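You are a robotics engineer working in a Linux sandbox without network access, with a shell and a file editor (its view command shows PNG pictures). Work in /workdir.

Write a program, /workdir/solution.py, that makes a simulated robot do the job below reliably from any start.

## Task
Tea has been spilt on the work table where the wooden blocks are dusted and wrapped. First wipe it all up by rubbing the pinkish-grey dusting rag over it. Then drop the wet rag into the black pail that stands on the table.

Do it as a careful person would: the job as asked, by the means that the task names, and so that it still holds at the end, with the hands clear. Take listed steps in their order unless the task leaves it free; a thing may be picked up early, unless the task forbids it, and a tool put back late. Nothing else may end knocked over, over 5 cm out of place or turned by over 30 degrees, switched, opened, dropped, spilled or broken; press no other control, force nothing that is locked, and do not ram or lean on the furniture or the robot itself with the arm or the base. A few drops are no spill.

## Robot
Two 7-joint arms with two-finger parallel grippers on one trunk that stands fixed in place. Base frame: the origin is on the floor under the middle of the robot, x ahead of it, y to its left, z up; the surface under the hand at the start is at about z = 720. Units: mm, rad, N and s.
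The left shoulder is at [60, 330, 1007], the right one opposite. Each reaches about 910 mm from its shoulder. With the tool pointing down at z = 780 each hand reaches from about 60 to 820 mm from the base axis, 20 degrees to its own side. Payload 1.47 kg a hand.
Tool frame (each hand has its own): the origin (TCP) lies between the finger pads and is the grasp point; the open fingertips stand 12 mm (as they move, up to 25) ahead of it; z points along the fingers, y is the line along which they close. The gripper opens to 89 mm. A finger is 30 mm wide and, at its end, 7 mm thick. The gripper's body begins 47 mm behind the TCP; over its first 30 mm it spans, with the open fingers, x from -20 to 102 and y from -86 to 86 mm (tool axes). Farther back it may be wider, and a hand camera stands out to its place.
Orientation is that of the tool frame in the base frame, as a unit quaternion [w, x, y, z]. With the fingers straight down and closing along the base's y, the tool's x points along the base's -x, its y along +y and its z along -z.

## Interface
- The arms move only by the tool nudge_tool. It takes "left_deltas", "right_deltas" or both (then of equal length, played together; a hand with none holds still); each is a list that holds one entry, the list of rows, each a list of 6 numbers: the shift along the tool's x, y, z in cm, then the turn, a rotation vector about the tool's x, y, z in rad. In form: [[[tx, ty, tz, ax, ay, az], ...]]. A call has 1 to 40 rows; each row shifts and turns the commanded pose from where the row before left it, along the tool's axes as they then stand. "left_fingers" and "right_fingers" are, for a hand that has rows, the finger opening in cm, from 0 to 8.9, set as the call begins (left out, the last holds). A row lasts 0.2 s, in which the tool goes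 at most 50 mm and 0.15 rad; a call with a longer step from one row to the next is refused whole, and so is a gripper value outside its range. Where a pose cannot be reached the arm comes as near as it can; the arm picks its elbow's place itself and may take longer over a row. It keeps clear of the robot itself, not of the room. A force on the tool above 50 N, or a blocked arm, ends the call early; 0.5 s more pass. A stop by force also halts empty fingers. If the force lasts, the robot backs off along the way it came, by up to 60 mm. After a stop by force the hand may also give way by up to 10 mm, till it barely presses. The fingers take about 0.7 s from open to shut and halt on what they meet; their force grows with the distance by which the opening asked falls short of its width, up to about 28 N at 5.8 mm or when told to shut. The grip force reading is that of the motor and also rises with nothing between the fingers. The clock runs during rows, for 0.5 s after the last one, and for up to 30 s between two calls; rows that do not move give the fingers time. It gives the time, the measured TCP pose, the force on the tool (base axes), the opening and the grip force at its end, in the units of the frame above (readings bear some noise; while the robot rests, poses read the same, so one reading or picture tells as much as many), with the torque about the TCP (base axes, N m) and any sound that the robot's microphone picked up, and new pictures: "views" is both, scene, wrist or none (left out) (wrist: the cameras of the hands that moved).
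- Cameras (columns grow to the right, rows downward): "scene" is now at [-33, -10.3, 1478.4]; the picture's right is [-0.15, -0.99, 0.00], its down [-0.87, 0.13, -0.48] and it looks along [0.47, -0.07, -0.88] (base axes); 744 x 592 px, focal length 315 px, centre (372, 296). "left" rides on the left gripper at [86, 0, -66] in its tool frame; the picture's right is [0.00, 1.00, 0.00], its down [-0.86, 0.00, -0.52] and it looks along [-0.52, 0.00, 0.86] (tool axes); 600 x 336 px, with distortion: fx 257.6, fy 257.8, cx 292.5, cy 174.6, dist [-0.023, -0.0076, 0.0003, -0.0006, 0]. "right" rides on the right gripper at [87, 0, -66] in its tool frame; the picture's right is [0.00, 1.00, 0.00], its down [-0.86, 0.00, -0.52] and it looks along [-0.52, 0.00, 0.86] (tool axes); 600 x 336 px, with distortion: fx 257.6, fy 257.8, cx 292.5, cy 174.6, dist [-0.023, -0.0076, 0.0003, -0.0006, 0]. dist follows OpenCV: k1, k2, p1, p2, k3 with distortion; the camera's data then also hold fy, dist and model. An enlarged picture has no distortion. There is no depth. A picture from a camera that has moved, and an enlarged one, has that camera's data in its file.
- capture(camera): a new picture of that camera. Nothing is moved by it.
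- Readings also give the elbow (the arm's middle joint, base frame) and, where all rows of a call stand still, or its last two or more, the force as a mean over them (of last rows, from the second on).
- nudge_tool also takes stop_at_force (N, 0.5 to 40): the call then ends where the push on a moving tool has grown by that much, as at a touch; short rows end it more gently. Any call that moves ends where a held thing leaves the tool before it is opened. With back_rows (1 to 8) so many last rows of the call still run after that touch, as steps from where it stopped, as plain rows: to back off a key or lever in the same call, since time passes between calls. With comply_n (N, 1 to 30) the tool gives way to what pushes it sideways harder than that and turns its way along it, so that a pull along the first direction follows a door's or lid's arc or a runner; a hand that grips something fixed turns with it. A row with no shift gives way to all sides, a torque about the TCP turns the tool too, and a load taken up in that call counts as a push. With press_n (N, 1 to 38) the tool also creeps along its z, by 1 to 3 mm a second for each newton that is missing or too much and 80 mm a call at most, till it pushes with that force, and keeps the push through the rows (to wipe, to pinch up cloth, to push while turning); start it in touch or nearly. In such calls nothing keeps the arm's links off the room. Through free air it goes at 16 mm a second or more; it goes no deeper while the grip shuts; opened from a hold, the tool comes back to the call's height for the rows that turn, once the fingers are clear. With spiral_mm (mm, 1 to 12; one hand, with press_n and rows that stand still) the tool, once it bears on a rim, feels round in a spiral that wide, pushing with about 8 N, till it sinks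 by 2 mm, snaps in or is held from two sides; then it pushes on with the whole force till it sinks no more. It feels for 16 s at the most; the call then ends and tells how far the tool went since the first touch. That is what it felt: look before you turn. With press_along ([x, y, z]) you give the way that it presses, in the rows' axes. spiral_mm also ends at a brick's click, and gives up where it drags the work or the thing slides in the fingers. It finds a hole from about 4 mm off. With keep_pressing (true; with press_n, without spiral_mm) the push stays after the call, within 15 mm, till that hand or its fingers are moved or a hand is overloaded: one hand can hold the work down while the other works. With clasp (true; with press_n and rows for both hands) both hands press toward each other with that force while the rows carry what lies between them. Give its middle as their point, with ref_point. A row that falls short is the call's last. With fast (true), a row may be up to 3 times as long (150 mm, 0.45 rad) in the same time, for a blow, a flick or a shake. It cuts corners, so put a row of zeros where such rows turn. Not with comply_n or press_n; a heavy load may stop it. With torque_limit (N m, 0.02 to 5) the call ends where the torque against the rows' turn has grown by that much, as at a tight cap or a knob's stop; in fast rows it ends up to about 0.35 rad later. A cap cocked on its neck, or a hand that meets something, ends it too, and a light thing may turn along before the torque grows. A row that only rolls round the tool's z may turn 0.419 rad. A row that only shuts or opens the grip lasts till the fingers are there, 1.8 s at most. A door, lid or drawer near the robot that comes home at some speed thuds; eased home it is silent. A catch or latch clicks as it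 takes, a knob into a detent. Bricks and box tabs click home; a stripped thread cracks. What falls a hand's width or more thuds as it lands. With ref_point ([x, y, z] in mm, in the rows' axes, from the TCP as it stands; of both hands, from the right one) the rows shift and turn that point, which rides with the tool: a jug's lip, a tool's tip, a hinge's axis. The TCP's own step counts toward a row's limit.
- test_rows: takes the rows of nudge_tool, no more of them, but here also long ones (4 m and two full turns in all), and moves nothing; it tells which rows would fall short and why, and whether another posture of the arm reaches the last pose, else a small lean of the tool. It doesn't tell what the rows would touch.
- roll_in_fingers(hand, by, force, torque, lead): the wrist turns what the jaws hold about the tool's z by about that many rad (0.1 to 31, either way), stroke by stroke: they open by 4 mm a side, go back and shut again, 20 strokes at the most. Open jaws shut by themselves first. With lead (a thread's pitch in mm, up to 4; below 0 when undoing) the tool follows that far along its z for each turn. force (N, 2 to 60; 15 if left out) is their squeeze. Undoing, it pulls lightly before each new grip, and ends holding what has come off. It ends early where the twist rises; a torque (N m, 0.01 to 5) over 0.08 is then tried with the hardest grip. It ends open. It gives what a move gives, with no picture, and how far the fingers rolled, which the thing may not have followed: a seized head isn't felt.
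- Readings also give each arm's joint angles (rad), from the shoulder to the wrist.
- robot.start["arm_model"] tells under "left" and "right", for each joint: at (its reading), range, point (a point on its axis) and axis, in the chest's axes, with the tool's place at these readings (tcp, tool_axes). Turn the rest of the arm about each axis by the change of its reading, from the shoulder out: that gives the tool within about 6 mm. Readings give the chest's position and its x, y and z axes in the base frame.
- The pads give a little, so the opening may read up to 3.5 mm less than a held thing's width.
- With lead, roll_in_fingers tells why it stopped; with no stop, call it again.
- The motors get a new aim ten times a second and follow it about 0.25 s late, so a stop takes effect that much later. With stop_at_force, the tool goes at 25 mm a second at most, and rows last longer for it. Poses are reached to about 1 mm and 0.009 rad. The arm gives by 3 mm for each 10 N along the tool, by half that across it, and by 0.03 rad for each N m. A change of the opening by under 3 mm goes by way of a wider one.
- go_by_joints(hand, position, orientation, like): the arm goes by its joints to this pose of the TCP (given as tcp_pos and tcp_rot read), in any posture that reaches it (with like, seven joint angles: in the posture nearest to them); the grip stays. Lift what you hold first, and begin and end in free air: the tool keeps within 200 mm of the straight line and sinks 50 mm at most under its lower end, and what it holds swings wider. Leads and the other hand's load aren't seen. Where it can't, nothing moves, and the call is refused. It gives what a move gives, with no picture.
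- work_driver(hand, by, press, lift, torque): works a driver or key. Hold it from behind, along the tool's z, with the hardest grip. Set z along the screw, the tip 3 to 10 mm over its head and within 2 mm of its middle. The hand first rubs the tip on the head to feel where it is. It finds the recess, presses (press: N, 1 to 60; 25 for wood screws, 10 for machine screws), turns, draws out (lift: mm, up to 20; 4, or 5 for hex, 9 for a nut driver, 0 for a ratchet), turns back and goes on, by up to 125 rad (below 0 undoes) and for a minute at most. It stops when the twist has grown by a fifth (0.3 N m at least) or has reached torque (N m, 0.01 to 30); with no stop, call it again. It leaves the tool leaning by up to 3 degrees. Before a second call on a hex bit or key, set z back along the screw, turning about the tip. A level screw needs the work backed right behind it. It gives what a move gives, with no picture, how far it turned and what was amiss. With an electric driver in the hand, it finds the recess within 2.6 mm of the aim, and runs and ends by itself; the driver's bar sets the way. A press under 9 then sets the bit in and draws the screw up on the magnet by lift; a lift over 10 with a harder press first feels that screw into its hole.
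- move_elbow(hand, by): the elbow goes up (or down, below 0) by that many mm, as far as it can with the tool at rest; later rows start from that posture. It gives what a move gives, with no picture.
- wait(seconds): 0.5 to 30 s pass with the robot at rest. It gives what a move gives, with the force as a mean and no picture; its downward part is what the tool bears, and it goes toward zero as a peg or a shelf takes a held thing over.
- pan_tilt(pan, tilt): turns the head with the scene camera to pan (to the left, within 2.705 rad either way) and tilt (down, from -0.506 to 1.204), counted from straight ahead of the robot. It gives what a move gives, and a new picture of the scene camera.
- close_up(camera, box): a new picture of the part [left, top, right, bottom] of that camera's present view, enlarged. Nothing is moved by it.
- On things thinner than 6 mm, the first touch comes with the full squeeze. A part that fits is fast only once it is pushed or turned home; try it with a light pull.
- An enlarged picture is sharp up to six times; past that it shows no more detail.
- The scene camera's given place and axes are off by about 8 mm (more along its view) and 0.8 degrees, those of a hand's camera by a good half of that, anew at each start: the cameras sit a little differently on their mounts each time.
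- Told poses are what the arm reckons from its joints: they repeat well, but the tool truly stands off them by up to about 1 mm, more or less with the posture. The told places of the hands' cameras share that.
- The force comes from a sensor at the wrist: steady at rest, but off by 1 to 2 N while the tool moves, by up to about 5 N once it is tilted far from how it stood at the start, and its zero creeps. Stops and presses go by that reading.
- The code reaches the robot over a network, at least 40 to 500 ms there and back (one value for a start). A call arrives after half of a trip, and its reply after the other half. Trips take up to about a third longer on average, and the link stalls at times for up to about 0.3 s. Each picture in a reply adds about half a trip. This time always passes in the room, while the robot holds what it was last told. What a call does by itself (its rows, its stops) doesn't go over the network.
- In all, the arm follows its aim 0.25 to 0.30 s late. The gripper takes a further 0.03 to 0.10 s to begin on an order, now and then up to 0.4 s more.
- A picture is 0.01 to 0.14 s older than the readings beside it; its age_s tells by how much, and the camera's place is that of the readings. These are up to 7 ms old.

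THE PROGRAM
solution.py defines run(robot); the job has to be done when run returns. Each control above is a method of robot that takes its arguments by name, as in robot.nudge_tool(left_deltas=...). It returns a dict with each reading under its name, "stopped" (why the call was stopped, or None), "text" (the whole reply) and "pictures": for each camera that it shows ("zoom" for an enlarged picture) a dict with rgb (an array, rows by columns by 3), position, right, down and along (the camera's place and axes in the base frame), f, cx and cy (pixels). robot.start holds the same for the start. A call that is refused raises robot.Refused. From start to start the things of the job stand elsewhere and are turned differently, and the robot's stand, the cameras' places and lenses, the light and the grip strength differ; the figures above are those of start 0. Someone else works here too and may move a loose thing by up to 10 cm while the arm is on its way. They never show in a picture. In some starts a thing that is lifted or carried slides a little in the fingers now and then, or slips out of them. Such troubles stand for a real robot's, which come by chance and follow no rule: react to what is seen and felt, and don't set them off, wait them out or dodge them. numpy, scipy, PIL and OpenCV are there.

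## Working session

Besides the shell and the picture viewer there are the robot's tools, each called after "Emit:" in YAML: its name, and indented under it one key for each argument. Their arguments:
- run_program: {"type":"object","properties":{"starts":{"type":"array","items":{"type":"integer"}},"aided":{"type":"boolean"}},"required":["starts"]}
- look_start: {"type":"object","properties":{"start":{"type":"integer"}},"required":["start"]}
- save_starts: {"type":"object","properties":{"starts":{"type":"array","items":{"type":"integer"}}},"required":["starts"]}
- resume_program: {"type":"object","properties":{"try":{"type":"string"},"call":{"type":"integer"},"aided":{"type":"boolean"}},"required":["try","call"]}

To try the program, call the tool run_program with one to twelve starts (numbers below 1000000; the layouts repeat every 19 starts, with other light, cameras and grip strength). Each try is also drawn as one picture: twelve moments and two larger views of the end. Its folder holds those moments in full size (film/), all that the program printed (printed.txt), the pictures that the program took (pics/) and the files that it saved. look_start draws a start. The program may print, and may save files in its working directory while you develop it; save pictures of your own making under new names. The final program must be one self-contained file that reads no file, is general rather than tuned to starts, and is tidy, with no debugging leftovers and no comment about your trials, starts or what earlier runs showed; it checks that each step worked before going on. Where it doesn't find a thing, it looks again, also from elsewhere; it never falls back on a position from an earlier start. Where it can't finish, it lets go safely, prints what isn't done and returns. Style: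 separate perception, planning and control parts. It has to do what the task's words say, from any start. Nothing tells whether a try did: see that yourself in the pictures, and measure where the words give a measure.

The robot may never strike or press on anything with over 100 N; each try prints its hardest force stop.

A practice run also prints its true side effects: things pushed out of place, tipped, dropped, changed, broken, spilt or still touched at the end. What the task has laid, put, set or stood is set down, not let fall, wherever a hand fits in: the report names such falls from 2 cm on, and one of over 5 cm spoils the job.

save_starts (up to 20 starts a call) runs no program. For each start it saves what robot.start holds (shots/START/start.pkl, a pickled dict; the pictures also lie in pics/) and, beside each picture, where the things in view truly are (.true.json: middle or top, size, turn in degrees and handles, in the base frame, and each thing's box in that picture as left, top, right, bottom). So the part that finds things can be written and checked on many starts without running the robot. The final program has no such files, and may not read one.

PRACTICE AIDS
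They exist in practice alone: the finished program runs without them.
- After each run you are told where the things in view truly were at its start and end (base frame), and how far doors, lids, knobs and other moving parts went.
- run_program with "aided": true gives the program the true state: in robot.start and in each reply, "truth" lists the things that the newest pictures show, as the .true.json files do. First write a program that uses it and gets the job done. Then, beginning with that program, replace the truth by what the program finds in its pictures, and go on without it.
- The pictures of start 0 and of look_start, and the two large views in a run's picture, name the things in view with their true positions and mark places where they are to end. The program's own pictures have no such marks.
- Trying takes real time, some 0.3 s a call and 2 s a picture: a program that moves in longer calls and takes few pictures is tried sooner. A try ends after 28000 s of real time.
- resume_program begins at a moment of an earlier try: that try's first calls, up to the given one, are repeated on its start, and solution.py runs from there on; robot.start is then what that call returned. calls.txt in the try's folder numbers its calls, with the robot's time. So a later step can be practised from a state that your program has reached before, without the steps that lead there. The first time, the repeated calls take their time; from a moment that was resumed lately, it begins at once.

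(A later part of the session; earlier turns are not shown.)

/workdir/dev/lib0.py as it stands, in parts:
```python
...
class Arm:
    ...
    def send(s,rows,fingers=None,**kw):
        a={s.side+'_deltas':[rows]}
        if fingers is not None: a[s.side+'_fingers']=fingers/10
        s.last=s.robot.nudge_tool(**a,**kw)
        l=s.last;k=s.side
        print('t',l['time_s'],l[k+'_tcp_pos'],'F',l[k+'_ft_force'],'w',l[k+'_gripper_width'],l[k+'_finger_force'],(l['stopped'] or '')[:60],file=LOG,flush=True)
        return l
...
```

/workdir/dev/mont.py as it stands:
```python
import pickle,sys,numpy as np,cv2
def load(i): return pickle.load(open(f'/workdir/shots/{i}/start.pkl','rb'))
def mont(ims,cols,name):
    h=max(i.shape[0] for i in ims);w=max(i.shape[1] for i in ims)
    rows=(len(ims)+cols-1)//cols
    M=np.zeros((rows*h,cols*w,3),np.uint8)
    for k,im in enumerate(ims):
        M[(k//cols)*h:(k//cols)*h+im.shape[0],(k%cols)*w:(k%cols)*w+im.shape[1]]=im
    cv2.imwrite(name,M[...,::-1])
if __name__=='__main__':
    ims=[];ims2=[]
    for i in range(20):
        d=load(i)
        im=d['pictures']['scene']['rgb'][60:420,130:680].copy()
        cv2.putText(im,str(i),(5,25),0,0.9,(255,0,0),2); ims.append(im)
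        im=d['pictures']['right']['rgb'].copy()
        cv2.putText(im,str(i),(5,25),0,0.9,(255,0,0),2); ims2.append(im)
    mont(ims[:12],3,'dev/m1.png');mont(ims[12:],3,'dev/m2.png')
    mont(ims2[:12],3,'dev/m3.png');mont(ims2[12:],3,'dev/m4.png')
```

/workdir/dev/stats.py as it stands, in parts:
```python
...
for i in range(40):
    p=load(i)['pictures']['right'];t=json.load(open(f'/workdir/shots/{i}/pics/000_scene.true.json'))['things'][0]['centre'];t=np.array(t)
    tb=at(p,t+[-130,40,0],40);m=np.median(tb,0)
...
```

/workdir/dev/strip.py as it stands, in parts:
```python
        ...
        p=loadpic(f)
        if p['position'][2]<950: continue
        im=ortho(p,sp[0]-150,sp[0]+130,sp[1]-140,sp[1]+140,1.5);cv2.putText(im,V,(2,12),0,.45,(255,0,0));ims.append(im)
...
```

View /workdir/dev/o.png

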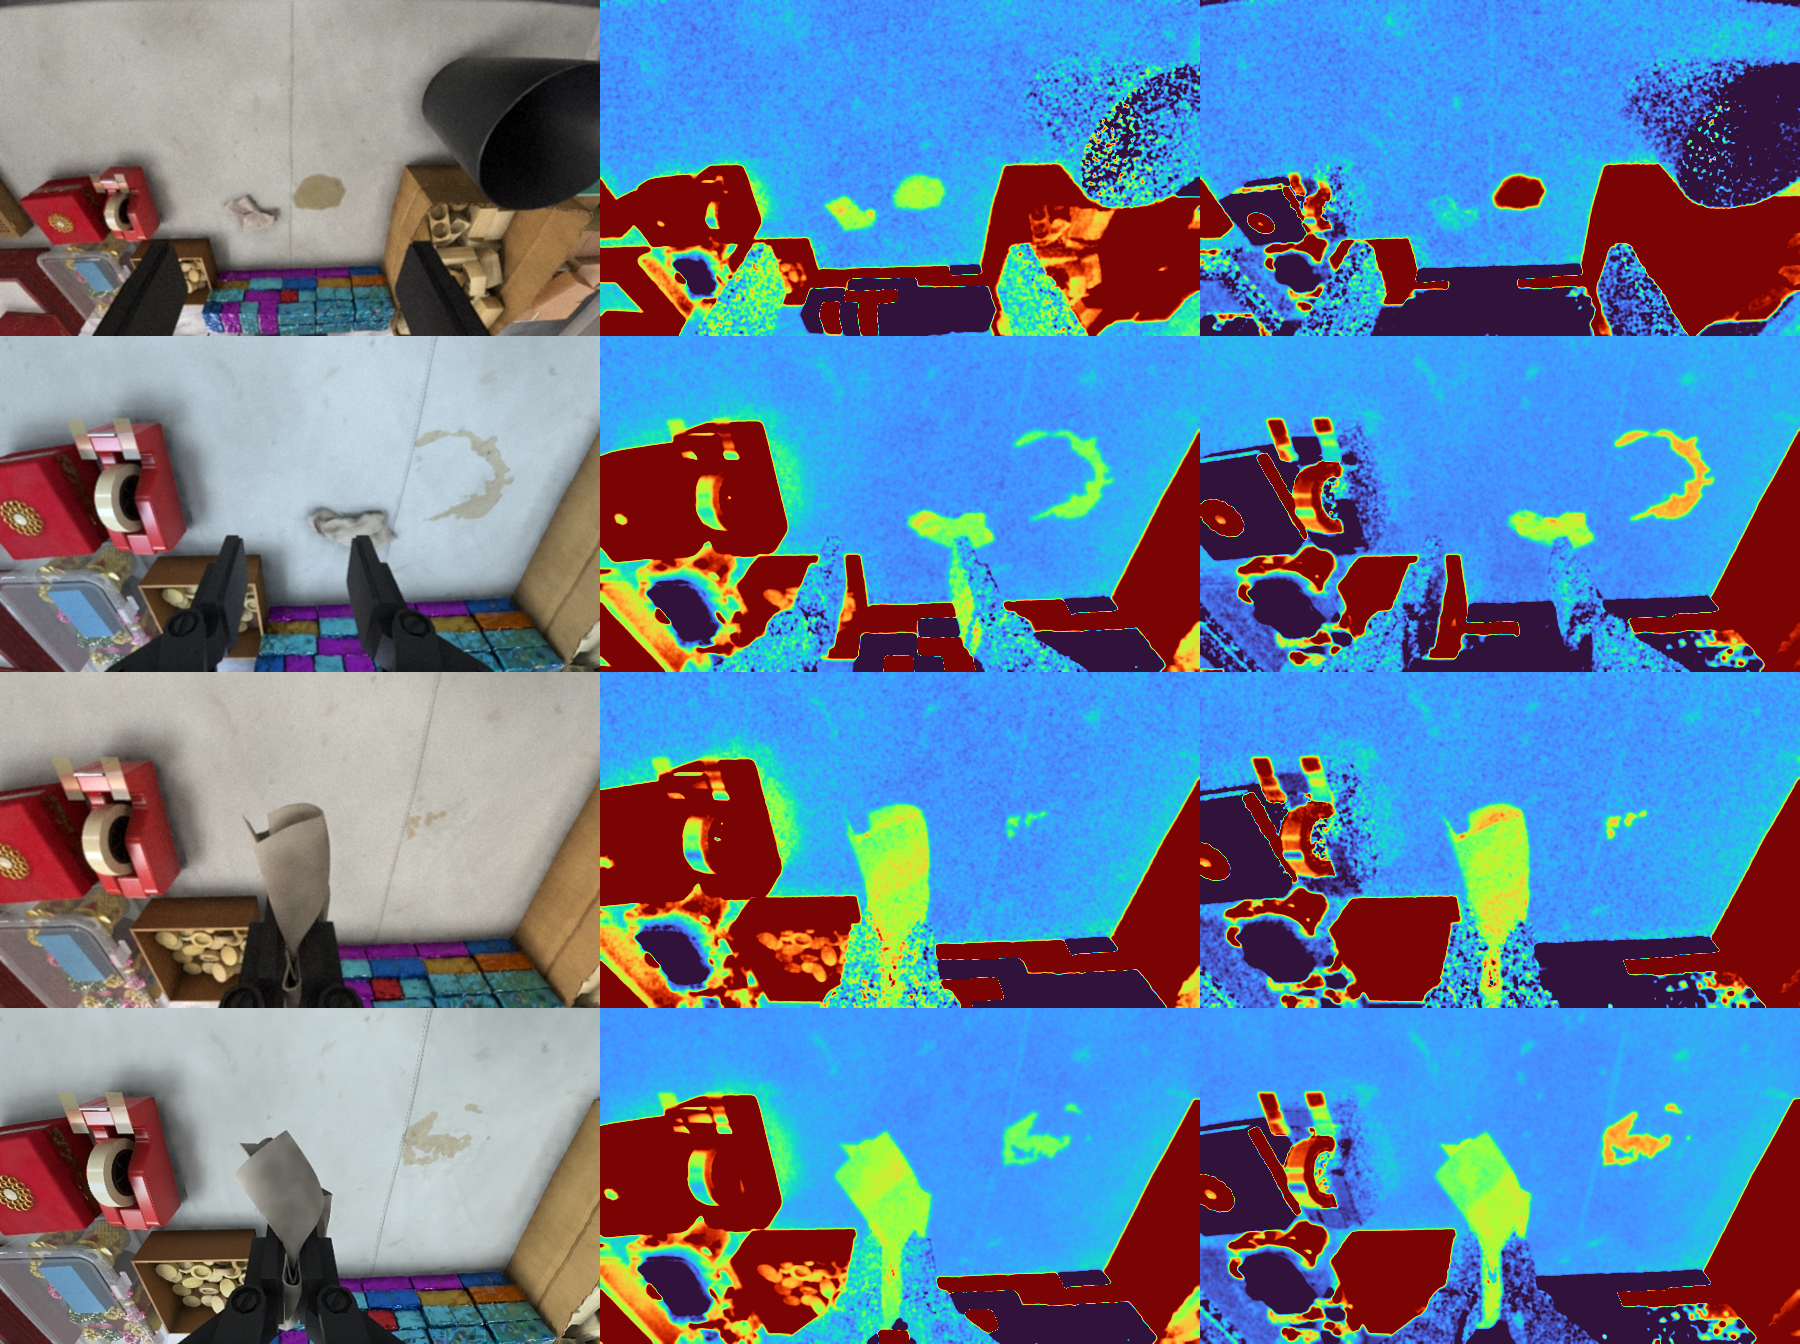

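```bash
cd /workdir; cat > dev/main.py <<'E'
"""Wipe up spilt tea with the dusting rag, then drop the rag into the black pail.

The rag is pinched from above and rubbed in small circles over the wet part of the table, pass
after pass, until the hand's camera sees no more tea. Then it is let go inside the pail's mouth.
Lengths are in mm, angles in rad and forces in N; places are in the base frame.
"""
from collections import namedtuple

import cv2
import numpy as np
from scipy import ndimage
from scipy.spatial.transform import Rotation

TABLE_Z = 720.0
RAG_HEIGHT = 10.0            # mean height of the lying rag's upper side
PAIL_HEIGHT = 220.0
PAIL_RIM_RADIUS = 98.0
PAIL_FOOT_RADIUS = 73.0
RIM_Z = TABLE_Z + PAIL_HEIGHT
CRUISE_Z = RIM_Z + 10        # the gripper's body passes over everything on the table
OVER_PAIL_Z = RIM_Z + 130    # the hanging rag passes over the pail too
NEAR_TABLE_Z = TABLE_Z + 65  # below this the tool only feels its way


class Failure(Exception):
    """The job cannot be carried on."""


class RagLost(Exception):
    """The fingers no longer have a firm hold of the rag."""


# --------------------------------------------------------------------------------------------
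# Perception: maps of the table's plane
# --------------------------------------------------------------------------------------------

CELL = 2.0
ORIGIN = np.array([100.0, -850.0])
SHAPE = (475, 850)
CELL_XY = ORIGIN + CELL * np.stack(np.indices(SHAPE), axis=-1)

Rag = namedtuple("Rag", "centre mask")


def cell_of(xy):
    """Index of the map cells nearest to the given places."""
    index = np.rint((np.asarray(xy) - ORIGIN) / CELL).astype(int)
    index = np.clip(index, 0, np.array(SHAPE) - 1)
    return index[..., 0], index[..., 1]


def mask_of(xy):
    mask = np.zeros(SHAPE, bool)
    mask[cell_of(xy)] = True
    return mask


def area(mask):
    return np.count_nonzero(mask) * CELL ** 2


def middle(mask):
    return CELL_XY[mask].mean(axis=0)


def depth(mask):
    """How far each cell lies inside the mask."""
    cells = cv2.distanceTransform(mask.astype(np.uint8), cv2.DIST_L2, 5)
    return CELL * np.minimum(cells, max(SHAPE))


def grow(mask, by):
    """The mask widened, or narrowed where `by` is negative."""
    return depth(~mask) <= by if by >= 0 else depth(mask) > -by


def patches(mask, least_area):
    """The connected parts of a mask that are large enough."""
    count, labels, stats, _ = cv2.connectedComponentsWithStats(mask.astype(np.uint8))
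    return [labels == k for k in range(1, count)
            if stats[k, cv2.CC_STAT_AREA] * CELL ** 2 >= least_area]


def union(masks):
    return np.any([np.zeros(SHAPE, bool), *masks], axis=0)


def at_height(xy, z):
    xy = np.asarray(xy, float)
    return np.concatenate([xy, np.full(xy.shape[:-1] + (1,), z)], axis=-1)


def heading(angle):
    return np.stack([np.cos(angle), np.sin(angle)], axis=-1)


def project(picture, points):
    """Columns and rows of points in a picture, and whether they lie within it."""
    rays = points - np.asarray(picture["position"])
    along = np.maximum(rays @ picture["along"], 1e-3)
    x, y = rays @ picture["right"] / along, rays @ picture["down"] / along
    ahead = x * x + y * y < 3.0
    x, y = x * ahead, y * ahead
    if picture.get("dist") is not None:
        k1, k2, p1, p2, k3 = picture["dist"]
        r2 = x * x + y * y
        gain = 1 + r2 * (k1 + r2 * (k2 + r2 * k3))
        x, y = (x * gain + 2 * p1 * x * y + p2 * (r2 + 2 * x * x),
                y * gain + 2 * p2 * x * y + p1 * (r2 + 2 * y * y))
    column = picture["cx"] + picture["f"] * x
    row = picture["cy"] + picture.get("fy", picture["f"]) * y
    height, width = picture["rgb"].shape[:2]
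    return column, row, ahead & (column > 2) & (column < width - 3) & (row > 2) & (row < height - 3)


def tones(picture):
    """Lightness, redness and yellowness as logarithms, so that the light only shifts them."""
    log = np.log(cv2.GaussianBlur(picture["rgb"].astype(np.float32), (0, 0), 1.0) + 4)
    return np.dstack([log.mean(axis=2), log[..., 0] - log[..., 1], log[..., 1] - log[..., 2]])


def tones_against_table(picture):
    """The picture's tones less those of the table, its large bright, even and pale surface."""
    tone = tones(picture)
    light = tone[..., 0]
    even = cv2.morphologyEx(light, cv2.MORPH_GRADIENT, np.ones((5, 5), np.uint8)) < 0.08
    pale = even & (np.abs(tone[..., 1:]).max(axis=2) < 0.2)
    if not pale.any():
        return tone - np.median(tone, axis=(0, 1))
    table = tone[pale & (light > np.percentile(light[pale], 95) - 0.25)]
    return tone - np.median(table, axis=0)


def rag_coloured(tone):
    """Pinkish grey when dry, beige when wet."""
    light, red, yellow = np.moveaxis(tone, -1, 0)
    return ((light > -1.1) & (red > 0.04) & (red < 0.17)
            & (yellow > -0.005) & (yellow < 1.35 * red))


def tea_coloured(tone):
    light, red, yellow = np.moveaxis(tone, -1, 0)
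    return ((light > -0.9) & (red > 0.01) & (red < 0.14)
            & (yellow > 0.06) & (yellow < 0.34) & (yellow >= 1.35 * red))


def held_cloth(picture, fingertips):
    """The pixels of a hand's picture that show cloth hanging from its shut fingers."""
    cloth = rag_coloured(tones_against_table(picture)).astype(np.uint8)
    cloth = cv2.morphologyEx(cloth, cv2.MORPH_OPEN, np.ones((5, 5), np.uint8))
    _, labels = cv2.connectedComponents(cloth)
    column, row, _ = project(picture, fingertips)
    rows, columns = np.indices(labels.shape)
    touching = np.unique(labels[np.hypot(columns - column, rows - row) < 50])
    return np.isin(labels, touching[touching > 0])


class TableView:
    """One picture of a hand's camera, laid onto the table's plane and sorted by colour."""

    def __init__(self, picture, covered=None):
        self.camera = np.asarray(picture["position"], float)
        column, row, inside = project(picture, at_height(CELL_XY, TABLE_Z))

        def lay_flat(image):
            return cv2.remap(image.astype(np.float32), column.astype(np.float32),
                             row.astype(np.float32), cv2.INTER_LINEAR)

        tone = tones_against_table(picture)
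        hidden = tone[..., 0] < -1.1
        if covered is not None:
            hidden |= ndimage.binary_dilation(covered, iterations=8)
        self.tone = lay_flat(tone)
        self.seen = inside & (lay_flat(hidden) < 0.5)
        light, red, yellow = np.moveaxis(self.tone, -1, 0)
        plain = (light > -0.7) & (np.abs(red) < 0.05) & (np.abs(yellow) < 0.06)
        vivid = (np.abs(red - 0.03) > 0.14) | (np.abs(yellow - 0.11) > 0.23)
        self.table = union(patches(self.seen & plain, 4000))
        self.things = union(patches(inside & vivid & (light > -1.4), 300))
        self.tea = self.seen & tea_coloured(self.tone) & ~grow(self.things, 12)

    def share_around(self, patch, surroundings):
        """The share of a patch's visible border that lies in the given surroundings."""
        border = grow(patch, 16) & ~grow(patch, 6) & self.seen
        return area(border & surroundings) / max(area(border), 1.0)

    def find_spill(self):
        """The tea-coloured patches that lie on the bare table, or None."""
        cloth = rag_coloured(self.tone)
        spill = union(patch for patch in patches(grow(grow(self.tea, -3), 3), 150)
                      if self.share_around(patch, self.table) > 0.5
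                      and self.share_around(patch, self.table | cloth) > 0.9)
        return spill if area(spill) > 500 else None

    def find_rag(self):
        """The rag-coloured patch of a rag's size that lies most clearly on the table, or None."""
        cloth = self.seen & rag_coloured(self.tone) & ~grow(self.things, 6)
        cloth = grow(grow(grow(cloth, -3), 9), -6)
        best, best_share = None, 0.5
        for patch in patches(cloth, 1000):
            _, red, yellow = np.median(self.tone[patch], axis=0)
            if area(patch) > 30000 or depth(patch).max() < 10 or red < 0.055 or yellow < 0.01:
                continue
            share = self.share_around(patch, self.table | self.tea)
            if share > best_share:
                best, best_share = ndimage.binary_fill_holes(patch), share
        if best is None:
            return None
        parallax = RAG_HEIGHT / (self.camera[2] - TABLE_Z) * (self.camera[:2] - middle(best))
        return Rag(middle(best) + parallax, mask_of(CELL_XY[best] + parallax))


class TableMap:
    """What is known of the table: where nothing stands, and where it is wet."""

    def __init__(self):
        self.free = np.zeros(SHAPE, bool)
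        self.wet = np.zeros(SHAPE, bool)
        self.ever_wet = np.zeros(SHAPE, bool)
        self.suspect = np.zeros(SHAPE, bool)     # where tea may have got to
        self.unchecked = np.zeros(SHAPE, bool)   # suspect, and not seen since

    def suspect_near(self, mask, within=70):
        near = grow(mask, within)
        self.suspect |= near
        self.unchecked |= near & self.free

    def add_free(self, view, rag=None):
        flat = view.table | (view.tea & self.suspect)
        if rag is not None:
            flat = flat | grow(rag.mask, 10)
        self.free = np.where(grow(view.seen, -6), flat, self.free | flat)

    def add_wet(self, view):
        tea = union(patches(view.tea & self.suspect, 12))
        self.wet = np.where(view.seen, tea, self.wet)
        self.ever_wet |= self.wet
        self.unchecked &= ~view.seen

    def clearance(self, pail):
        """Each cell's distance from whatever stands on the table; negative within it."""
        blocked = grow(grow(~self.free, -8), 8)
        blocked = union(patches(blocked, 1000))
        blocked |= np.linalg.norm(CELL_XY - pail, axis=-1) < PAIL_RIM_RADIUS + 10
        return depth(~blocked) - depth(blocked)


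def pail_outline_scores(picture, tone, centres):
    """How well the picture shows a dark pail's outline for each of the given places."""
    camera = np.asarray(picture["position"], float)
    scale = (camera[2] - TABLE_Z) / (camera[2] - RIM_Z)
    normals = heading(np.linspace(0, 2 * np.pi, 40, endpoint=False))
    foot = centres[:, None] + PAIL_FOOT_RADIUS * normals
    mouth = camera[:2] + scale * (centres[:, None] - camera[:2])
    rim = mouth + scale * PAIL_RIM_RADIUS * normals
    outline = np.where((((rim - foot) * normals).sum(axis=-1) > 0)[..., None], rim, foot)
    black = ((tone[..., 0] < -0.65) & (np.abs(tone[..., 1:]).max(axis=2) < 0.18)
             | (tone[..., 0] < -1.7))

    def sample(xy):
        column, row, inside = project(picture, at_height(xy, TABLE_Z))
        return black[(row * inside).astype(int), (column * inside).astype(int)] & inside, inside

    score = 0.0
    for margin in (5, 12, 22):
        within, _ = sample(outline - margin * normals)
        without, visible = sample(outline + margin * normals)
        edges = (within & ~without & visible).sum(axis=1)
        score += edges / np.maximum(visible.sum(axis=1), 0.7 * len(normals)) / 3
    hollow, visible = sample((mouth + 2 * rim) / 3)
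    return score * np.minimum(1.0, 1.6 * hollow.sum(axis=1) / np.maximum(visible.sum(axis=1), 1))


def find_pail(pictures):
    """The pail's middle from the pictures that show it, or None."""
    found = []
    steps = np.arange(-20.0, 21.0, 2.0)
    offsets = np.stack(np.meshgrid(steps, steps), axis=-1).reshape(-1, 2)
    for picture in pictures:
        if picture["position"][2] < RIM_Z + 150:
            continue
        tone = tones_against_table(picture)
        centres = CELL_XY[::7, ::7].reshape(-1, 2)
        centres = centres[np.argmax(pail_outline_scores(picture, tone, centres))] + offsets
        scores = pail_outline_scores(picture, tone, centres)
        if scores.max() > 0.55:
            found.append((scores.max(), centres[scores > scores.max() - 0.04].mean(axis=0)))
    if not found:
        return None
    _, best = max(found, key=lambda entry: entry[0])
    return np.mean([centre for _, centre in found if np.linalg.norm(centre - best) < 35], axis=0)


def cloth_in_pail(picture, pail):
    """The area of pale cloth on the pail's black bottom, seen from above its mouth."""
    bottom = CELL_XY[np.linalg.norm(CELL_XY - pail, axis=-1) < PAIL_FOOT_RADIUS]
    column, row, inside = project(picture, at_height(bottom, TABLE_Z + 2 * RAG_HEIGHT))
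    if not inside.any():
        return 0.0
    light = tones(picture)[row[inside].astype(int), column[inside].astype(int), 0]
    return area(light > np.percentile(light, 25) + 0.5)


# --------------------------------------------------------------------------------------------
# Planning: tool attitudes, the pinch, the rubbing path and routes through the air
# --------------------------------------------------------------------------------------------

HAND_MARGIN = 12.0           # kept between the hand and what stands on the table
SHUT_HALF_WIDTH = 60.0
OPEN_HALF_WIDTH = 86.0
RUB_RADIUS = 12.0            # of the small circles
RUB_SPACING = 18.0           # between the places that the circles pass over
RUB_ADVANCE = 3.5            # of the circles' middle in a row
RUB_TURN = 2 * np.pi / 7     # round the circle in a row
LEAST_RUB_ROWS = 40


class Reach:
    """An arm's geometry. At yaw 0 the fingers shut along y and the camera faces along x."""

    def __init__(self, start, side):
        model = start["arm_model"][side]
        shoulder, elbow, wrist = (np.array(model["point"][k]) for k in (1, 3, 4))
        tool_z = np.array(model["tool_axes"][2])
        to_tool = np.array(model["tcp"]) - wrist
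        self.shoulder = np.array(start["chest position"]) + shoulder
        self.length = np.linalg.norm(elbow - shoulder) + np.linalg.norm(wrist - elbow) - 20
        self.hand_length = abs(to_tool @ tool_z)
        self.hand_offset = np.linalg.norm(np.cross(to_tool, tool_z))
        self.roll_sign = np.sign(np.dot(model["axis"][6], tool_z))
        self.roll_limit = model["range"][6][1] - 0.2

    def bearing(self, place):
        return np.arctan2(place[1] - self.shoulder[1], place[0] - self.shoulder[0])

    def lean(self, place):
        """The least outward lean of the fingers with which the arm reaches a place."""
        out = np.linalg.norm(place[:2] - self.shoulder[:2])
        up = place[2] - self.shoulder[2]
        leans = np.linspace(0.0, 0.8, 161)
        spans = np.hypot(out - self.hand_length * np.sin(leans) - self.hand_offset * np.cos(leans),
                         up + self.hand_length * np.cos(leans) - self.hand_offset * np.sin(leans))
        return leans[np.argmax(spans <= max(self.length, spans.min()))]

    def attitude(self, place, yaw):
        axis = at_height(heading(self.bearing(place) - np.pi / 2), 0.0)
        return (Rotation.from_rotvec(self.lean(place) * axis)
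                * Rotation.from_euler("ZY", [yaw, np.pi]))


def wrap(angle):
    return (angle + np.pi) % (2 * np.pi) - np.pi


def hand_clearance(clearance, places, yaw, half_width):
    """The least clearance under the gripper's body and camera, with the tool at each place."""
    body = [(a, b) for a in (-40, 0, 40) for b in np.linspace(-half_width, half_width, 7)]
    camera = [(a, b) for a in (-65, -90, -115) for b in (-25, 0, 25)]
    outline = np.array(body + camera) @ np.array([heading(yaw), heading(yaw + np.pi / 2)])
    return clearance[cell_of(places[:, None] + outline)].min(axis=1)


def plan_pinch(rag, clearance, yaws, reach):
    """Where and at which yaw to pinch: near the rag's middle, with room for the hand."""
    inner = depth(rag.mask)
    places = CELL_XY[inner >= min(14.0, 0.7 * inner.max())]
    off_middle = np.linalg.norm(places - rag.centre, axis=1)
    lean = reach.lean(at_height(rag.centre, TABLE_Z))
    options = []
    for yaw in yaws:
        room = hand_clearance(clearance, places, yaw, OPEN_HALF_WIDTH)
        uneven = lean * abs(np.sin(yaw - reach.bearing(rag.centre)))
        cost = (off_middle + 3 * np.maximum(0, HAND_MARGIN - room)
                + 3 * abs(yaw - yaws[0]) + 200 * uneven)
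        best = np.argmin(cost)
        options.append((cost[best], places[best], yaw, room[best]))
    return min(options, key=lambda option: option[0])[1:]


def plan_rub(region, clearance, yaws):
    """A yaw, and a path of small circles over a region on which the hand has room."""
    around = grow(region, 2 * RUB_RADIUS + 20)
    wanted = grow(region, RUB_RADIUS)
    options = []
    for yaw in yaws:
        allowed = np.zeros(SHAPE, bool)
        allowed[around] = hand_clearance(clearance, CELL_XY[around], yaw,
                                         SHUT_HALF_WIDTH) > HAND_MARGIN
        missed = area(wanted & ~allowed) / area(wanted)
        if allowed.any():
            options.append((missed + 0.02 * abs(yaw - yaws[0]), yaw, allowed))
    if not options:
        raise Failure("the hand has no room at the tea")
    _, yaw, allowed = min(options, key=lambda option: option[0])
    middles = resample(short_tour(spread_over(region)), RUB_ADVANCE, LEAST_RUB_ROWS)
    path = middles + RUB_RADIUS * heading(RUB_TURN * np.arange(len(middles)))
    _, (rows, columns) = ndimage.distance_transform_edt(~allowed, return_indices=True)
    return yaw, CELL_XY[rows[cell_of(path)], columns[cell_of(path)]]


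def spread_over(region):
    """Evenly spaced places that cover a region; the first is the one nearest to its middle."""
    left = CELL_XY[region]
    left = left[np.argsort(-np.linalg.norm(left - left.mean(axis=0), axis=1))]
    places = []
    while len(left):
        place = left[np.linalg.norm(left - left[0], axis=1) < RUB_SPACING / 2].mean(axis=0)
        places.append(place)
        left = left[np.linalg.norm(left - place, axis=1) > RUB_SPACING * 0.8]
    return np.array(places[::-1])


def short_tour(places):
    """The places in an order, from the first, in which the way between them does not cross."""
    tour = np.array(places)
    shortened = True
    while shortened:
        shortened = False
        for first in range(1, len(tour) - 1):
            before, rest = tour[first - 1], tour[first:]
            gain = np.linalg.norm(rest[0] - before) - np.linalg.norm(rest - before, axis=1)
            gain[:-1] += (np.linalg.norm(np.diff(rest, axis=0), axis=1)
                          - np.linalg.norm(rest[1:] - rest[0], axis=1))
            if gain.max() > 0.1:
                end = first + np.argmax(gain) + 1
                tour[first:end] = tour[first:end][::-1].copy()
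                shortened = True
    return tour


def resample(line, step, least_count):
    lengths = np.r_[0.0, np.cumsum(np.linalg.norm(np.diff(line, axis=0), axis=1))]
    marks = np.linspace(0.0, lengths[-1], max(least_count, int(lengths[-1] / step)))
    return np.stack([np.interp(marks, lengths, axis) for axis in line.T], axis=-1)


def plan_route(start, goal, pail):
    """Up, across and down: the corners of a way that stays above the things on the table."""
    line = np.linspace(start[:2], goal[:2], 30)
    over_pail = pail is None or np.linalg.norm(line - pail, axis=1).min() < PAIL_RIM_RADIUS + 80
    height = OVER_PAIL_Z if over_pail else CRUISE_Z
    return [at_height(start[:2], max(start[2], height)),
            at_height(goal[:2], max(goal[2], height)), goal]


# --------------------------------------------------------------------------------------------
# Control: one arm
# --------------------------------------------------------------------------------------------

MOST_ROWS = 40
LONGEST_STEP = 45.0
LONGEST_TURN = 0.14
CARRY_STEP = 30.0
WIDE_OPEN = 88.0
LEAST_WAD = 1.5              # the opening that a firm pinch of cloth leaves
STILL = [0.0] * 6


class Arm:
    """Moves one hand to places in the base frame and keeps its newest readings."""

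    def __init__(self, robot, side):
        self.robot, self.side = robot, side
        self.outward = 1.0 if side == "left" else -1.0
        self.reach = Reach(robot.start, side)
        self.reply = robot.start
        self.holding = False

    def reading(self, name):
        return self.reply[f"{self.side}_{name}"]

    @property
    def place(self):
        return np.array(self.reading("tcp_pos"), float)

    @property
    def rotation(self):
        return Rotation.from_quat(np.roll(self.reading("tcp_rot"), -1))

    @property
    def yaw(self):
        _, x, y, _ = self.reading("tcp_rot")
        return wrap(2 * np.arctan2(-x, y))

    @property
    def fingertips(self):
        return self.place + self.rotation.apply([0.0, 0.0, 25.0])

    def yaws_at(self, place, preferred=None):
        """The yaws that the wrist can roll to at a place, the nearest to the preferred first."""
        preferred = self.yaw if preferred is None else preferred
        swing = self.reach.bearing(place) - self.reach.bearing(self.place)
        centred = self.yaw + swing + self.reach.roll_sign * self.reading("joint angles")[6]
        turns = sorted(np.arange(-12, 12) * np.pi / 12, key=abs)
        rolls = wrap(preferred + np.array(turns) - centred)
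        yaws = centred + rolls[np.abs(rolls) < self.reach.roll_limit]
        return sorted(yaws, key=lambda yaw: abs(wrap(yaw - preferred)) + 0.2 * abs(yaw - self.yaw))

    def rows_through(self, stops, step):
        """Rows that lead through stops of (place, yaw) within the limits of a row."""
        place, yaw, rotation = self.place, self.yaw, self.rotation
        rows = []
        for goal, goal_yaw in stops:
            count = int(max(np.linalg.norm(goal - place) / step, abs(goal_yaw - yaw) / 0.12)) + 1
            for to, to_yaw in zip(np.linspace(place, goal, count + 1)[1:],
                                  np.linspace(yaw, goal_yaw, count + 1)[1:]):
                turn = (rotation.inv() * self.reach.attitude(to, to_yaw)).as_rotvec()
                parts = int(np.linalg.norm(turn) / LONGEST_TURN) + 1
                for _ in range(parts):
                    shift = rotation.inv().apply(to - place) / parts
                    rows.append(np.r_[shift / 10, turn / parts].tolist())
                    rotation = rotation * Rotation.from_rotvec(turn / parts)
                place, yaw = to, to_yaw
        return rows

    def play(self, rows, opening=None, views=None, **options):
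        """Plays rows and tells whether they all ran. Raises RagLost where the grip gives out."""
        if opening is not None:
            options[f"{self.side}_fingers"] = opening / 10
        for first in range(0, len(rows), MOST_ROWS):
            if views and first + MOST_ROWS >= len(rows):
                options["views"] = views
            options[f"{self.side}_deltas"] = [rows[first:first + MOST_ROWS]]
            self.reply = self.robot.nudge_tool(**options)
            if self.holding and self.reading("gripper_width") < LEAST_WAD:
                self.holding = False
                raise RagLost
            if self.reply["stopped"]:
                return False
        return True

    def move(self, stops, **options):
        """Moves through free air and comes to rest."""
        rows = self.rows_through(stops, CARRY_STEP if self.holding else LONGEST_STEP)
        if not self.play(rows + [STILL], **options):
            raise Failure(f"the {self.side} arm was stopped: {self.reply['stopped']}")

    def travel(self, goal, yaw, pail, **options):
        up, over, down = plan_route(self.place, goal, pail)
        self.move([(up, self.yaw), (over, yaw), (down, yaw)], **options)

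    def go_to_height(self, z, **options):
        self.move([(at_height(self.place[:2], z), self.yaw)], **options)

    def feel_down(self, xy, z):
        """Sinks slowly toward a place and tells whether the tool touched anything."""
        rows = self.rows_through([(at_height(xy, z), self.yaw)], 4.0)
        return not self.play(rows, stop_at_force=4)

    def press(self, rows, force, **options):
        downward = self.rotation.inv().apply([0.0, 0.0, -1.0]).tolist()
        return self.play(rows, press_n=force, press_along=downward, **options)

    def pinch(self):
        """Shuts the fingers while they bear lightly on the table; tells whether they hold cloth."""
        self.press([STILL] * 6, 4, opening=0.0)
        self.holding = self.reading("gripper_width") >= LEAST_WAD
        return self.holding

    def rub(self, path, force):
        """Follows a path on the table with a steady push, until its end or a stop."""
        yaw = self.yaw
        for part in np.array_split(path, len(path) // MOST_ROWS + 1):
            level_yaw = self.yaw + wrap(yaw - self.yaw)
            stops = [(at_height(xy, self.place[2]), level_yaw) for xy in part]
            if not self.press(self.rows_through(stops, 20.0), force):
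                return

    def release(self, opening=WIDE_OPEN):
        self.holding = False
        self.play([STILL] * 5, opening=opening)

    def picture(self):
        """The hand camera's picture from the last move, or else a new one."""
        pictures = self.reply.get("pictures") or {}
        if self.side not in pictures:
            pictures = self.robot.capture(camera=self.side)["pictures"]
        return pictures[self.side]


# --------------------------------------------------------------------------------------------
# The job
# --------------------------------------------------------------------------------------------

PINCH_OPENING = 70.0
RUB_FORCE = 7
SOAKING_INSETS = (38, 28, 18)    # the first passes stay within the puddle so as not to spread it
SOAKING_ROWS = 140
MOST_PASSES = 18
MOST_PICKS = 8
SEARCH_PLACES = ((330, 250), (330, 0), (300, 500), (470, 250))


class Job:
    def __init__(self, robot):
        self.robot = robot
        self.arms = {side: Arm(robot, side) for side in ("right", "left")}
        self.arm = self.arms["right"]
        self.map = TableMap()
        self.spill = self.rag = self.pail = None
        self.passes = 0
        self.polished = False
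        self.undone = ["the tea is not wiped up", "the rag is not in the pail"]

    def do(self):
        self.survey()
        for _ in range(MOST_PICKS):
            try:
                self.pick_rag()
                self.wipe()
                self.lower_into_pail()
                self.arm.release()
            except RagLost:
                print("The rag slipped in the fingers.")
                self.lay_down_rag()
            if self.rag_is_in_pail():
                self.undone.pop()
                return
        raise Failure("the rag cannot be kept in the fingers")

    # Finding things

    def survey(self):
        """Finds the tea and the pail, chooses the hand and moves the other one aside."""
        pictures = self.robot.start["pictures"]
        self.pail = find_pail(pictures.values())
        views = [TableView(pictures[side]) for side in self.arms]
        spills = [spill for spill in (view.find_spill() for view in views) if spill is not None]
        if spills and middle(max(spills, key=area))[1] > 0:
            self.arm = self.arms["left"]
        for arm in self.arms.values():
            if arm is not self.arm:
                aside = np.array([300.0, 600 * arm.outward, arm.place[2]])
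                arm.travel(aside, arm.yaws_at(aside, arm.reach.bearing(aside))[0], self.pail)
        for view in self.search_views():
            self.spill = view.find_spill()
            if self.spill is not None:
                self.rag = view.find_rag()
                self.map.suspect_near(self.spill)
                self.map.add_free(view, self.rag)
                self.locate_pail()
                return
        raise Failure("no tea is to be seen")

    def search_views(self):
        """Views of the table: first from where the hand is, then from high places around."""
        yield TableView(self.arm.picture())
        for x, y in SEARCH_PLACES:
            yield self.look_from(np.array([x, y * self.arm.outward, OVER_PAIL_Z + 80]))

    def look_from(self, place, views="wrist"):
        arm = self.arm
        arm.travel(place, arm.yaws_at(place, 0.0)[0], self.pail, views=views)
        picture = arm.picture()
        return TableView(picture, held_cloth(picture, arm.fingertips) if arm.holding else None)

    def update_pail(self, pictures):
        """Takes the pail's place from new pictures, and tells whether they show it."""
        pail = find_pail(pictures.values())
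        if pail is not None:
            self.pail = pail
        return pail is not None

    def locate_pail(self):
        """Looks for the pail with the head, and then with the hand from several places."""
        if self.update_pail(self.robot.capture(camera="scene")["pictures"]):
            return
        for pan in (0.6, -0.6, 0.0):
            if self.update_pail(self.robot.pan_tilt(pan=pan, tilt=1.0)["pictures"]):
                return
        for _ in self.search_views():
            if self.update_pail({self.arm.side: self.arm.picture()}):
                return
        raise Failure("the pail is not to be seen")

    def locate_rag(self):
        """Looks at the rag from above its last place, and searches where it is not there."""
        if self.rag is not None:
            view = self.look_from(at_height(self.rag.centre - [60.0, 0.0], CRUISE_Z))
            self.rag = view.find_rag()
            self.map.add_free(view, self.rag)
        if self.rag is None:
            for view in self.search_views():
                self.rag = view.find_rag()
                if self.rag is not None:
                    self.map.add_free(view, self.rag)
                    return
            raise Failure("the rag is not to be seen")

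    # Picking the rag up

    def pick_rag(self):
        for _ in range(MOST_PICKS):
            self.locate_rag()
            if self.passes:
                self.map.suspect_near(self.rag.mask, 30)
            if self.touch_rag() and self.arm.pinch():
                return
            self.arm.go_to_height(max(self.arm.place[2], NEAR_TABLE_Z) + 10)
            self.arm.release()
        raise Failure("the rag cannot be pinched")

    def touch_rag(self):
        """Sets the open fingers on the rag; tells whether it still lies where it was seen."""
        arm = self.arm
        xy, yaw, room = plan_pinch(self.rag, self.map.clearance(self.pail),
                                   arm.yaws_at(self.rag.centre), arm.reach)
        above = NEAR_TABLE_Z + 25 if room > 0 else CRUISE_Z - 50
        arm.travel(at_height(xy, above), yaw, self.pail, opening=PINCH_OPENING, views="wrist")
        if not self.rag_stayed(15):
            return False
        touched = arm.feel_down(xy, TABLE_Z - 10)
        return touched and arm.place[2] < NEAR_TABLE_Z and self.rag_stayed(30)

    def rag_stayed(self, tolerance):
        rag = TableView(self.arm.picture()).find_rag()
        if rag is None:
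            return False
        stayed = np.linalg.norm(rag.centre - self.rag.centre) < tolerance
        self.rag = rag
        return stayed

    def lay_down_rag(self):
        """Opens the hand; cloth that still hangs from it is first lowered onto what is below."""
        arm = self.arm
        xy = arm.place[:2]
        over_pail = np.linalg.norm(xy - self.pail) < PAIL_FOOT_RADIUS / 2
        hanging = np.count_nonzero(held_cloth(arm.picture(), arm.fingertips)) > 400
        arm.holding = False
        if hanging and not over_pail and arm.place[2] > NEAR_TABLE_Z:
            xy = self.rag.centre
            _, yaw, _ = plan_pinch(self.rag, self.map.clearance(self.pail), arm.yaws_at(xy), arm.reach)
            arm.travel(at_height(xy, CRUISE_Z - 50), yaw, self.pail)
            arm.feel_down(xy, NEAR_TABLE_Z - 25)
        arm.release()
        self.rag = Rag(xy, grow(mask_of(xy), 20))

    # Wiping

    def wipe(self):
        """Rubs and looks in turn until the table is dry, with one last pass over all of it."""
        while True:
            self.inspect()
            if self.passes < len(SOAKING_INSETS) and self.map.wet.any():
                inner = depth(self.spill)
                self.rub_over(inner >= min(SOAKING_INSETS[self.passes], inner.max()), SOAKING_ROWS)
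            elif self.map.wet.any() and self.passes < MOST_PASSES:
                self.rub_over(self.map.wet)
            elif not self.polished:
                self.rub_over(self.spill | grow(self.map.ever_wet, -RUB_RADIUS))
                self.polished = True
            else:
                break
        if not self.map.wet.any():
            self.undone = self.undone[-1:]

    def inspect(self):
        """Looks past the held rag at every place that may be wet."""
        self.map.unchecked |= self.map.wet | self.spill
        for back, aside in ((60, 200), (20, 240), (120, 160)):
            offset = np.array([-back, aside * self.arm.outward])
            view = self.look_from(at_height(middle(self.map.unchecked) + offset, CRUISE_Z + 20), "both")
            self.update_pail(self.arm.reply["pictures"])
            self.map.add_free(view)
            self.map.add_wet(view)
            if area(self.map.unchecked) < 400:
                return

    def rub_over(self, region, least_rows=0):
        arm = self.arm
        yaw, path = plan_rub(region, self.map.clearance(self.pail), arm.yaws_at(middle(region)))
        while len(path) < least_rows:
            path = np.concatenate([path, path[::-1]])[:least_rows]
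        arm.travel(at_height(path[0], NEAR_TABLE_Z), yaw, self.pail)
        self.map.suspect_near(mask_of(path))
        if not arm.feel_down(path[0], TABLE_Z - 10):
            raise Failure("the table is not felt under the rag")
        self.passes += 1
        arm.rub(path, RUB_FORCE)

    # Dropping the rag

    def hover_over_pail(self):
        """Goes above the pail, again and again until new pictures show it right below."""
        arm = self.arm
        for _ in range(4):
            above = at_height(self.pail, OVER_PAIL_Z)
            arm.travel(above, arm.yaws_at(above)[0], self.pail, views="both")
            if not self.update_pail(arm.reply["pictures"]):
                self.locate_pail()
            if np.linalg.norm(arm.place[:2] - self.pail) < 25:
                return
        raise Failure("the hand does not get above the pail")

    def lower_into_pail(self):
        """Sinks the fingers into the pail's mouth, with the gripper's body above the rim."""
        arm = self.arm
        for _ in range(3):
            self.hover_over_pail()
            low = RIM_Z - 20 + 115 * np.sin(arm.reach.lean(at_height(self.pail, RIM_Z)))
            arm.move([(at_height(self.pail, low + 65), arm.yaw)])
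            touched = arm.feel_down(self.pail, low)
            self.update_pail(self.robot.capture(camera="scene")["pictures"])
            if not touched and np.linalg.norm(arm.place[:2] - self.pail) < 35:
                return
        raise Failure("the hand does not get into the pail's mouth")

    def rag_is_in_pail(self):
        """Looks into the pail if the rag left the hand near it."""
        arm = self.arm
        if np.linalg.norm(arm.place[:2] - self.pail) > PAIL_RIM_RADIUS + 80:
            return False
        self.rag = None
        self.hover_over_pail()
        return cloth_in_pail(arm.picture(), self.pail) > 800

    def withdraw(self):
        """Leaves the hand open, empty and high above the table."""
        arm = self.arm
        if arm.holding:
            self.lay_down_rag()
        rest = np.array([330.0, 280 * arm.outward, OVER_PAIL_Z + 80])
        arm.travel(rest, arm.yaws_at(rest)[0], self.pail)


def run(robot):
    job = Job(robot)
    for step in (job.do, job.withdraw):
        try:
            step()
        except (Failure, robot.Refused) as reason:
            print(f"Stopped: {reason}.")
    if job.undone:
        print(f"Not done: {' and '.join(job.undone)}.")
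    else:
        print("Done: the tea is wiped up and the rag is in the pail.")
E
cd dev; cat > t1.py <<'E'
import sys,time,json,pickle
from main import *
from mont import load,mont
np.set_printoptions(precision=0,suppress=True,linewidth=200)
import glob
E={k:[] for k in ('scene','left','right','all','rag','spill')}
for i in sorted(int(x.split('/')[-1]) for x in glob.glob('/workdir/shots/*')):
    d=load(i);T=json.load(open(f'/workdir/shots/{i}/pics/000_scene.true.json'))['things']
    rag=np.array(T[0]['centre'][:2]);pail=np.array(T[1]['centre'][:2])
    for c in ('scene','left','right','all'):
        t=time.time();p=find_pail([d['pictures'][c]] if c!='all' else d['pictures'].values());tp=time.time()-t
        if p is None or np.linalg.norm(p-pail)>25: print(i,c,'pail',p,pail)
        else: E[c].append(np.linalg.norm(p-pail))
    for c in ('right','left'):
        t=time.time();v=TableView(d['pictures'][c]);r=v.find_rag();s=v.find_spill();tv=time.time()-t
        if r is None or np.linalg.norm(r.centre-rag)>25: print(i,c,'rag',r and (r.centre,area(r.mask)),rag)
        elif c=='right': E['rag'].append(np.linalg.norm(r.centre-rag))
        if s is None or np.linalg.norm(CELL_XY[s]-rag-[-64,164],axis=1).max()>90: print(i,c,'spill',s is not None and [(middle(q),area(q)) for q in patches(s,1)])
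        elif c=='right': E['spill'].append(area(s))
for k,v in E.items(): print(k,len(v),np.min(v).round(1),np.mean(v).round(1),np.max(v).round(1))
print(tp,tv)
E
python3 t1.py
```

```text
8 right pail None [332. 179.]
8 right rag None [ 674. -294.]
20 right pail None [389. 216.]
24 scene pail [400. 157.] [385. 135.]
29 left pail None [325.  37.]
scene 39 0.6 11.2 22.7
left 39 0.7 4.4 11.4
right 38 0.4 6.5 17.8
all 40 0.5 4.8 12.0
rag 39 3.0 11.2 23.9
spill 40 9524.0 10151.2 10612.0
0.7042074203491211 0.20169425010681152
```

```bash
cd /workdir; cat > dev/debug.py <<'E'


# ---- development shim ----
LOG = open('log.txt', 'w')
np.set_printoptions(precision=1, suppress=True, linewidth=200)
def log(*a): print(*a, file=LOG, flush=True)
class Spy:
    def __init__(s, r): s.r = r; s.start = r.start; s.Refused = r.Refused
    def __getattr__(s, n):
        f = getattr(s.r, n)
        def g(**kw):
            l = f(**kw)
            if n == 'nudge_tool':
                k = 'left' if 'left_deltas' in kw else 'right'
                log('  t', l['time_s'], k[0], len(kw[k + '_deltas'][0]), l[k + '_tcp_pos'], 'F', l[k + '_ft_force'], 'w', l[k + '_gripper_width'], l[k + '_finger_force'], 'q7', l[k + '_joint angles'][6], 'P' if 'press_n' in kw else '', (l['stopped'] or '')[:70],
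                    [x[:150] for x in l['text'].split('\n') if not x.startswith(('left', 'right', 'chest', 'head', 'time_s', 'stopped in'))] or '')
            return l
        return g
def wrapm(cls, name, after):
    f = getattr(cls, name)
    def g(s, *a, **k):
        r = f(s, *a, **k); after(s, r, *a); return r
    setattr(cls, name, g)
N = [0]
def insp(s, r):
    m = s.map; N[0] += 1
    log('INSPECT', s.arm.reply['time_s'], 'pass', s.passes, 'wet', area(m.wet), 'unchecked', area(m.unchecked), 'pail', s.pail)
    im = np.dstack([m.wet * 255, (m.clearance(s.pail) > 0) * 120 + m.ever_wet * 60, m.unchecked * 255]).astype('u1')
    cv2.imwrite(f'map{N[0]:02d}.png', im[::-1, ::-1])
wrapm(Job, 'inspect', insp)
wrapm(Job, 'survey', lambda s, r: log('SURVEY', middle(s.spill), area(s.spill), s.rag and s.rag.centre, s.pail))
wrapm(Job, 'locate_rag', lambda s, r: log('RAG', s.rag.centre, area(s.rag.mask)))
wrapm(Job, 'rag_stayed', lambda s, r, *a: log('STAYED', r, s.rag.centre, area(s.rag.mask), 'yaw', round(s.arm.yaw, 2)))
wrapm(Job, 'hover_over_pail', lambda s, r: log('PAIL', s.pail))
wrapm(Arm, 'rub', lambda s, r, p, *a: log('RUB', len(p), 'yaw', round(s.yaw, 2), p.min(0), p.max(0)))
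_cip = cloth_in_pail
def cloth_in_pail(*a):
    r = _cip(*a); log('INPAIL', r); return r
_run = run
def run(robot):
    tweak(robot)
    _run(Spy(robot))
    robot.capture(camera='right')
def tweak(robot): pass
E
cat > dev/tw1.py <<'E'
def tweak(robot):
    global PINCH_OPENING
    PINCH_OPENING=[44.,57.,70.][int(round(robot.start['right_tcp_pos'][2]*10))%3]
    log('OPENING',PINCH_OPENING)
E
cat dev/main.py dev/debug.py dev/tw1.py > solution.py; cd dev; python3 -c "
from mont import load
print([(i,int(round(load(i)['right_tcp_pos'][2]*10))%3) for i in range(40)])"
```

```text
[(0, 1), (1, 0), (2, 2), (3, 2), (4, 1), (5, 2), (6, 1), (7, 2), (8, 1), (9, 0), (10, 1), (11, 1), (12, 0), (13, 0), (14, 1), (15, 2), (16, 2), (17, 1), (18, 2), (19, 0), (20, 1), (21, 2), (22, 0), (23, 0), (24, 1), (25, 2), (26, 0), (27, 0), (28, 2), (29, 0), (30, 2), (31, 0), (32, 0), (33, 0), (34, 0), (35, 1), (36, 2), (37, 0), (38, 1), (39, 1)]
```

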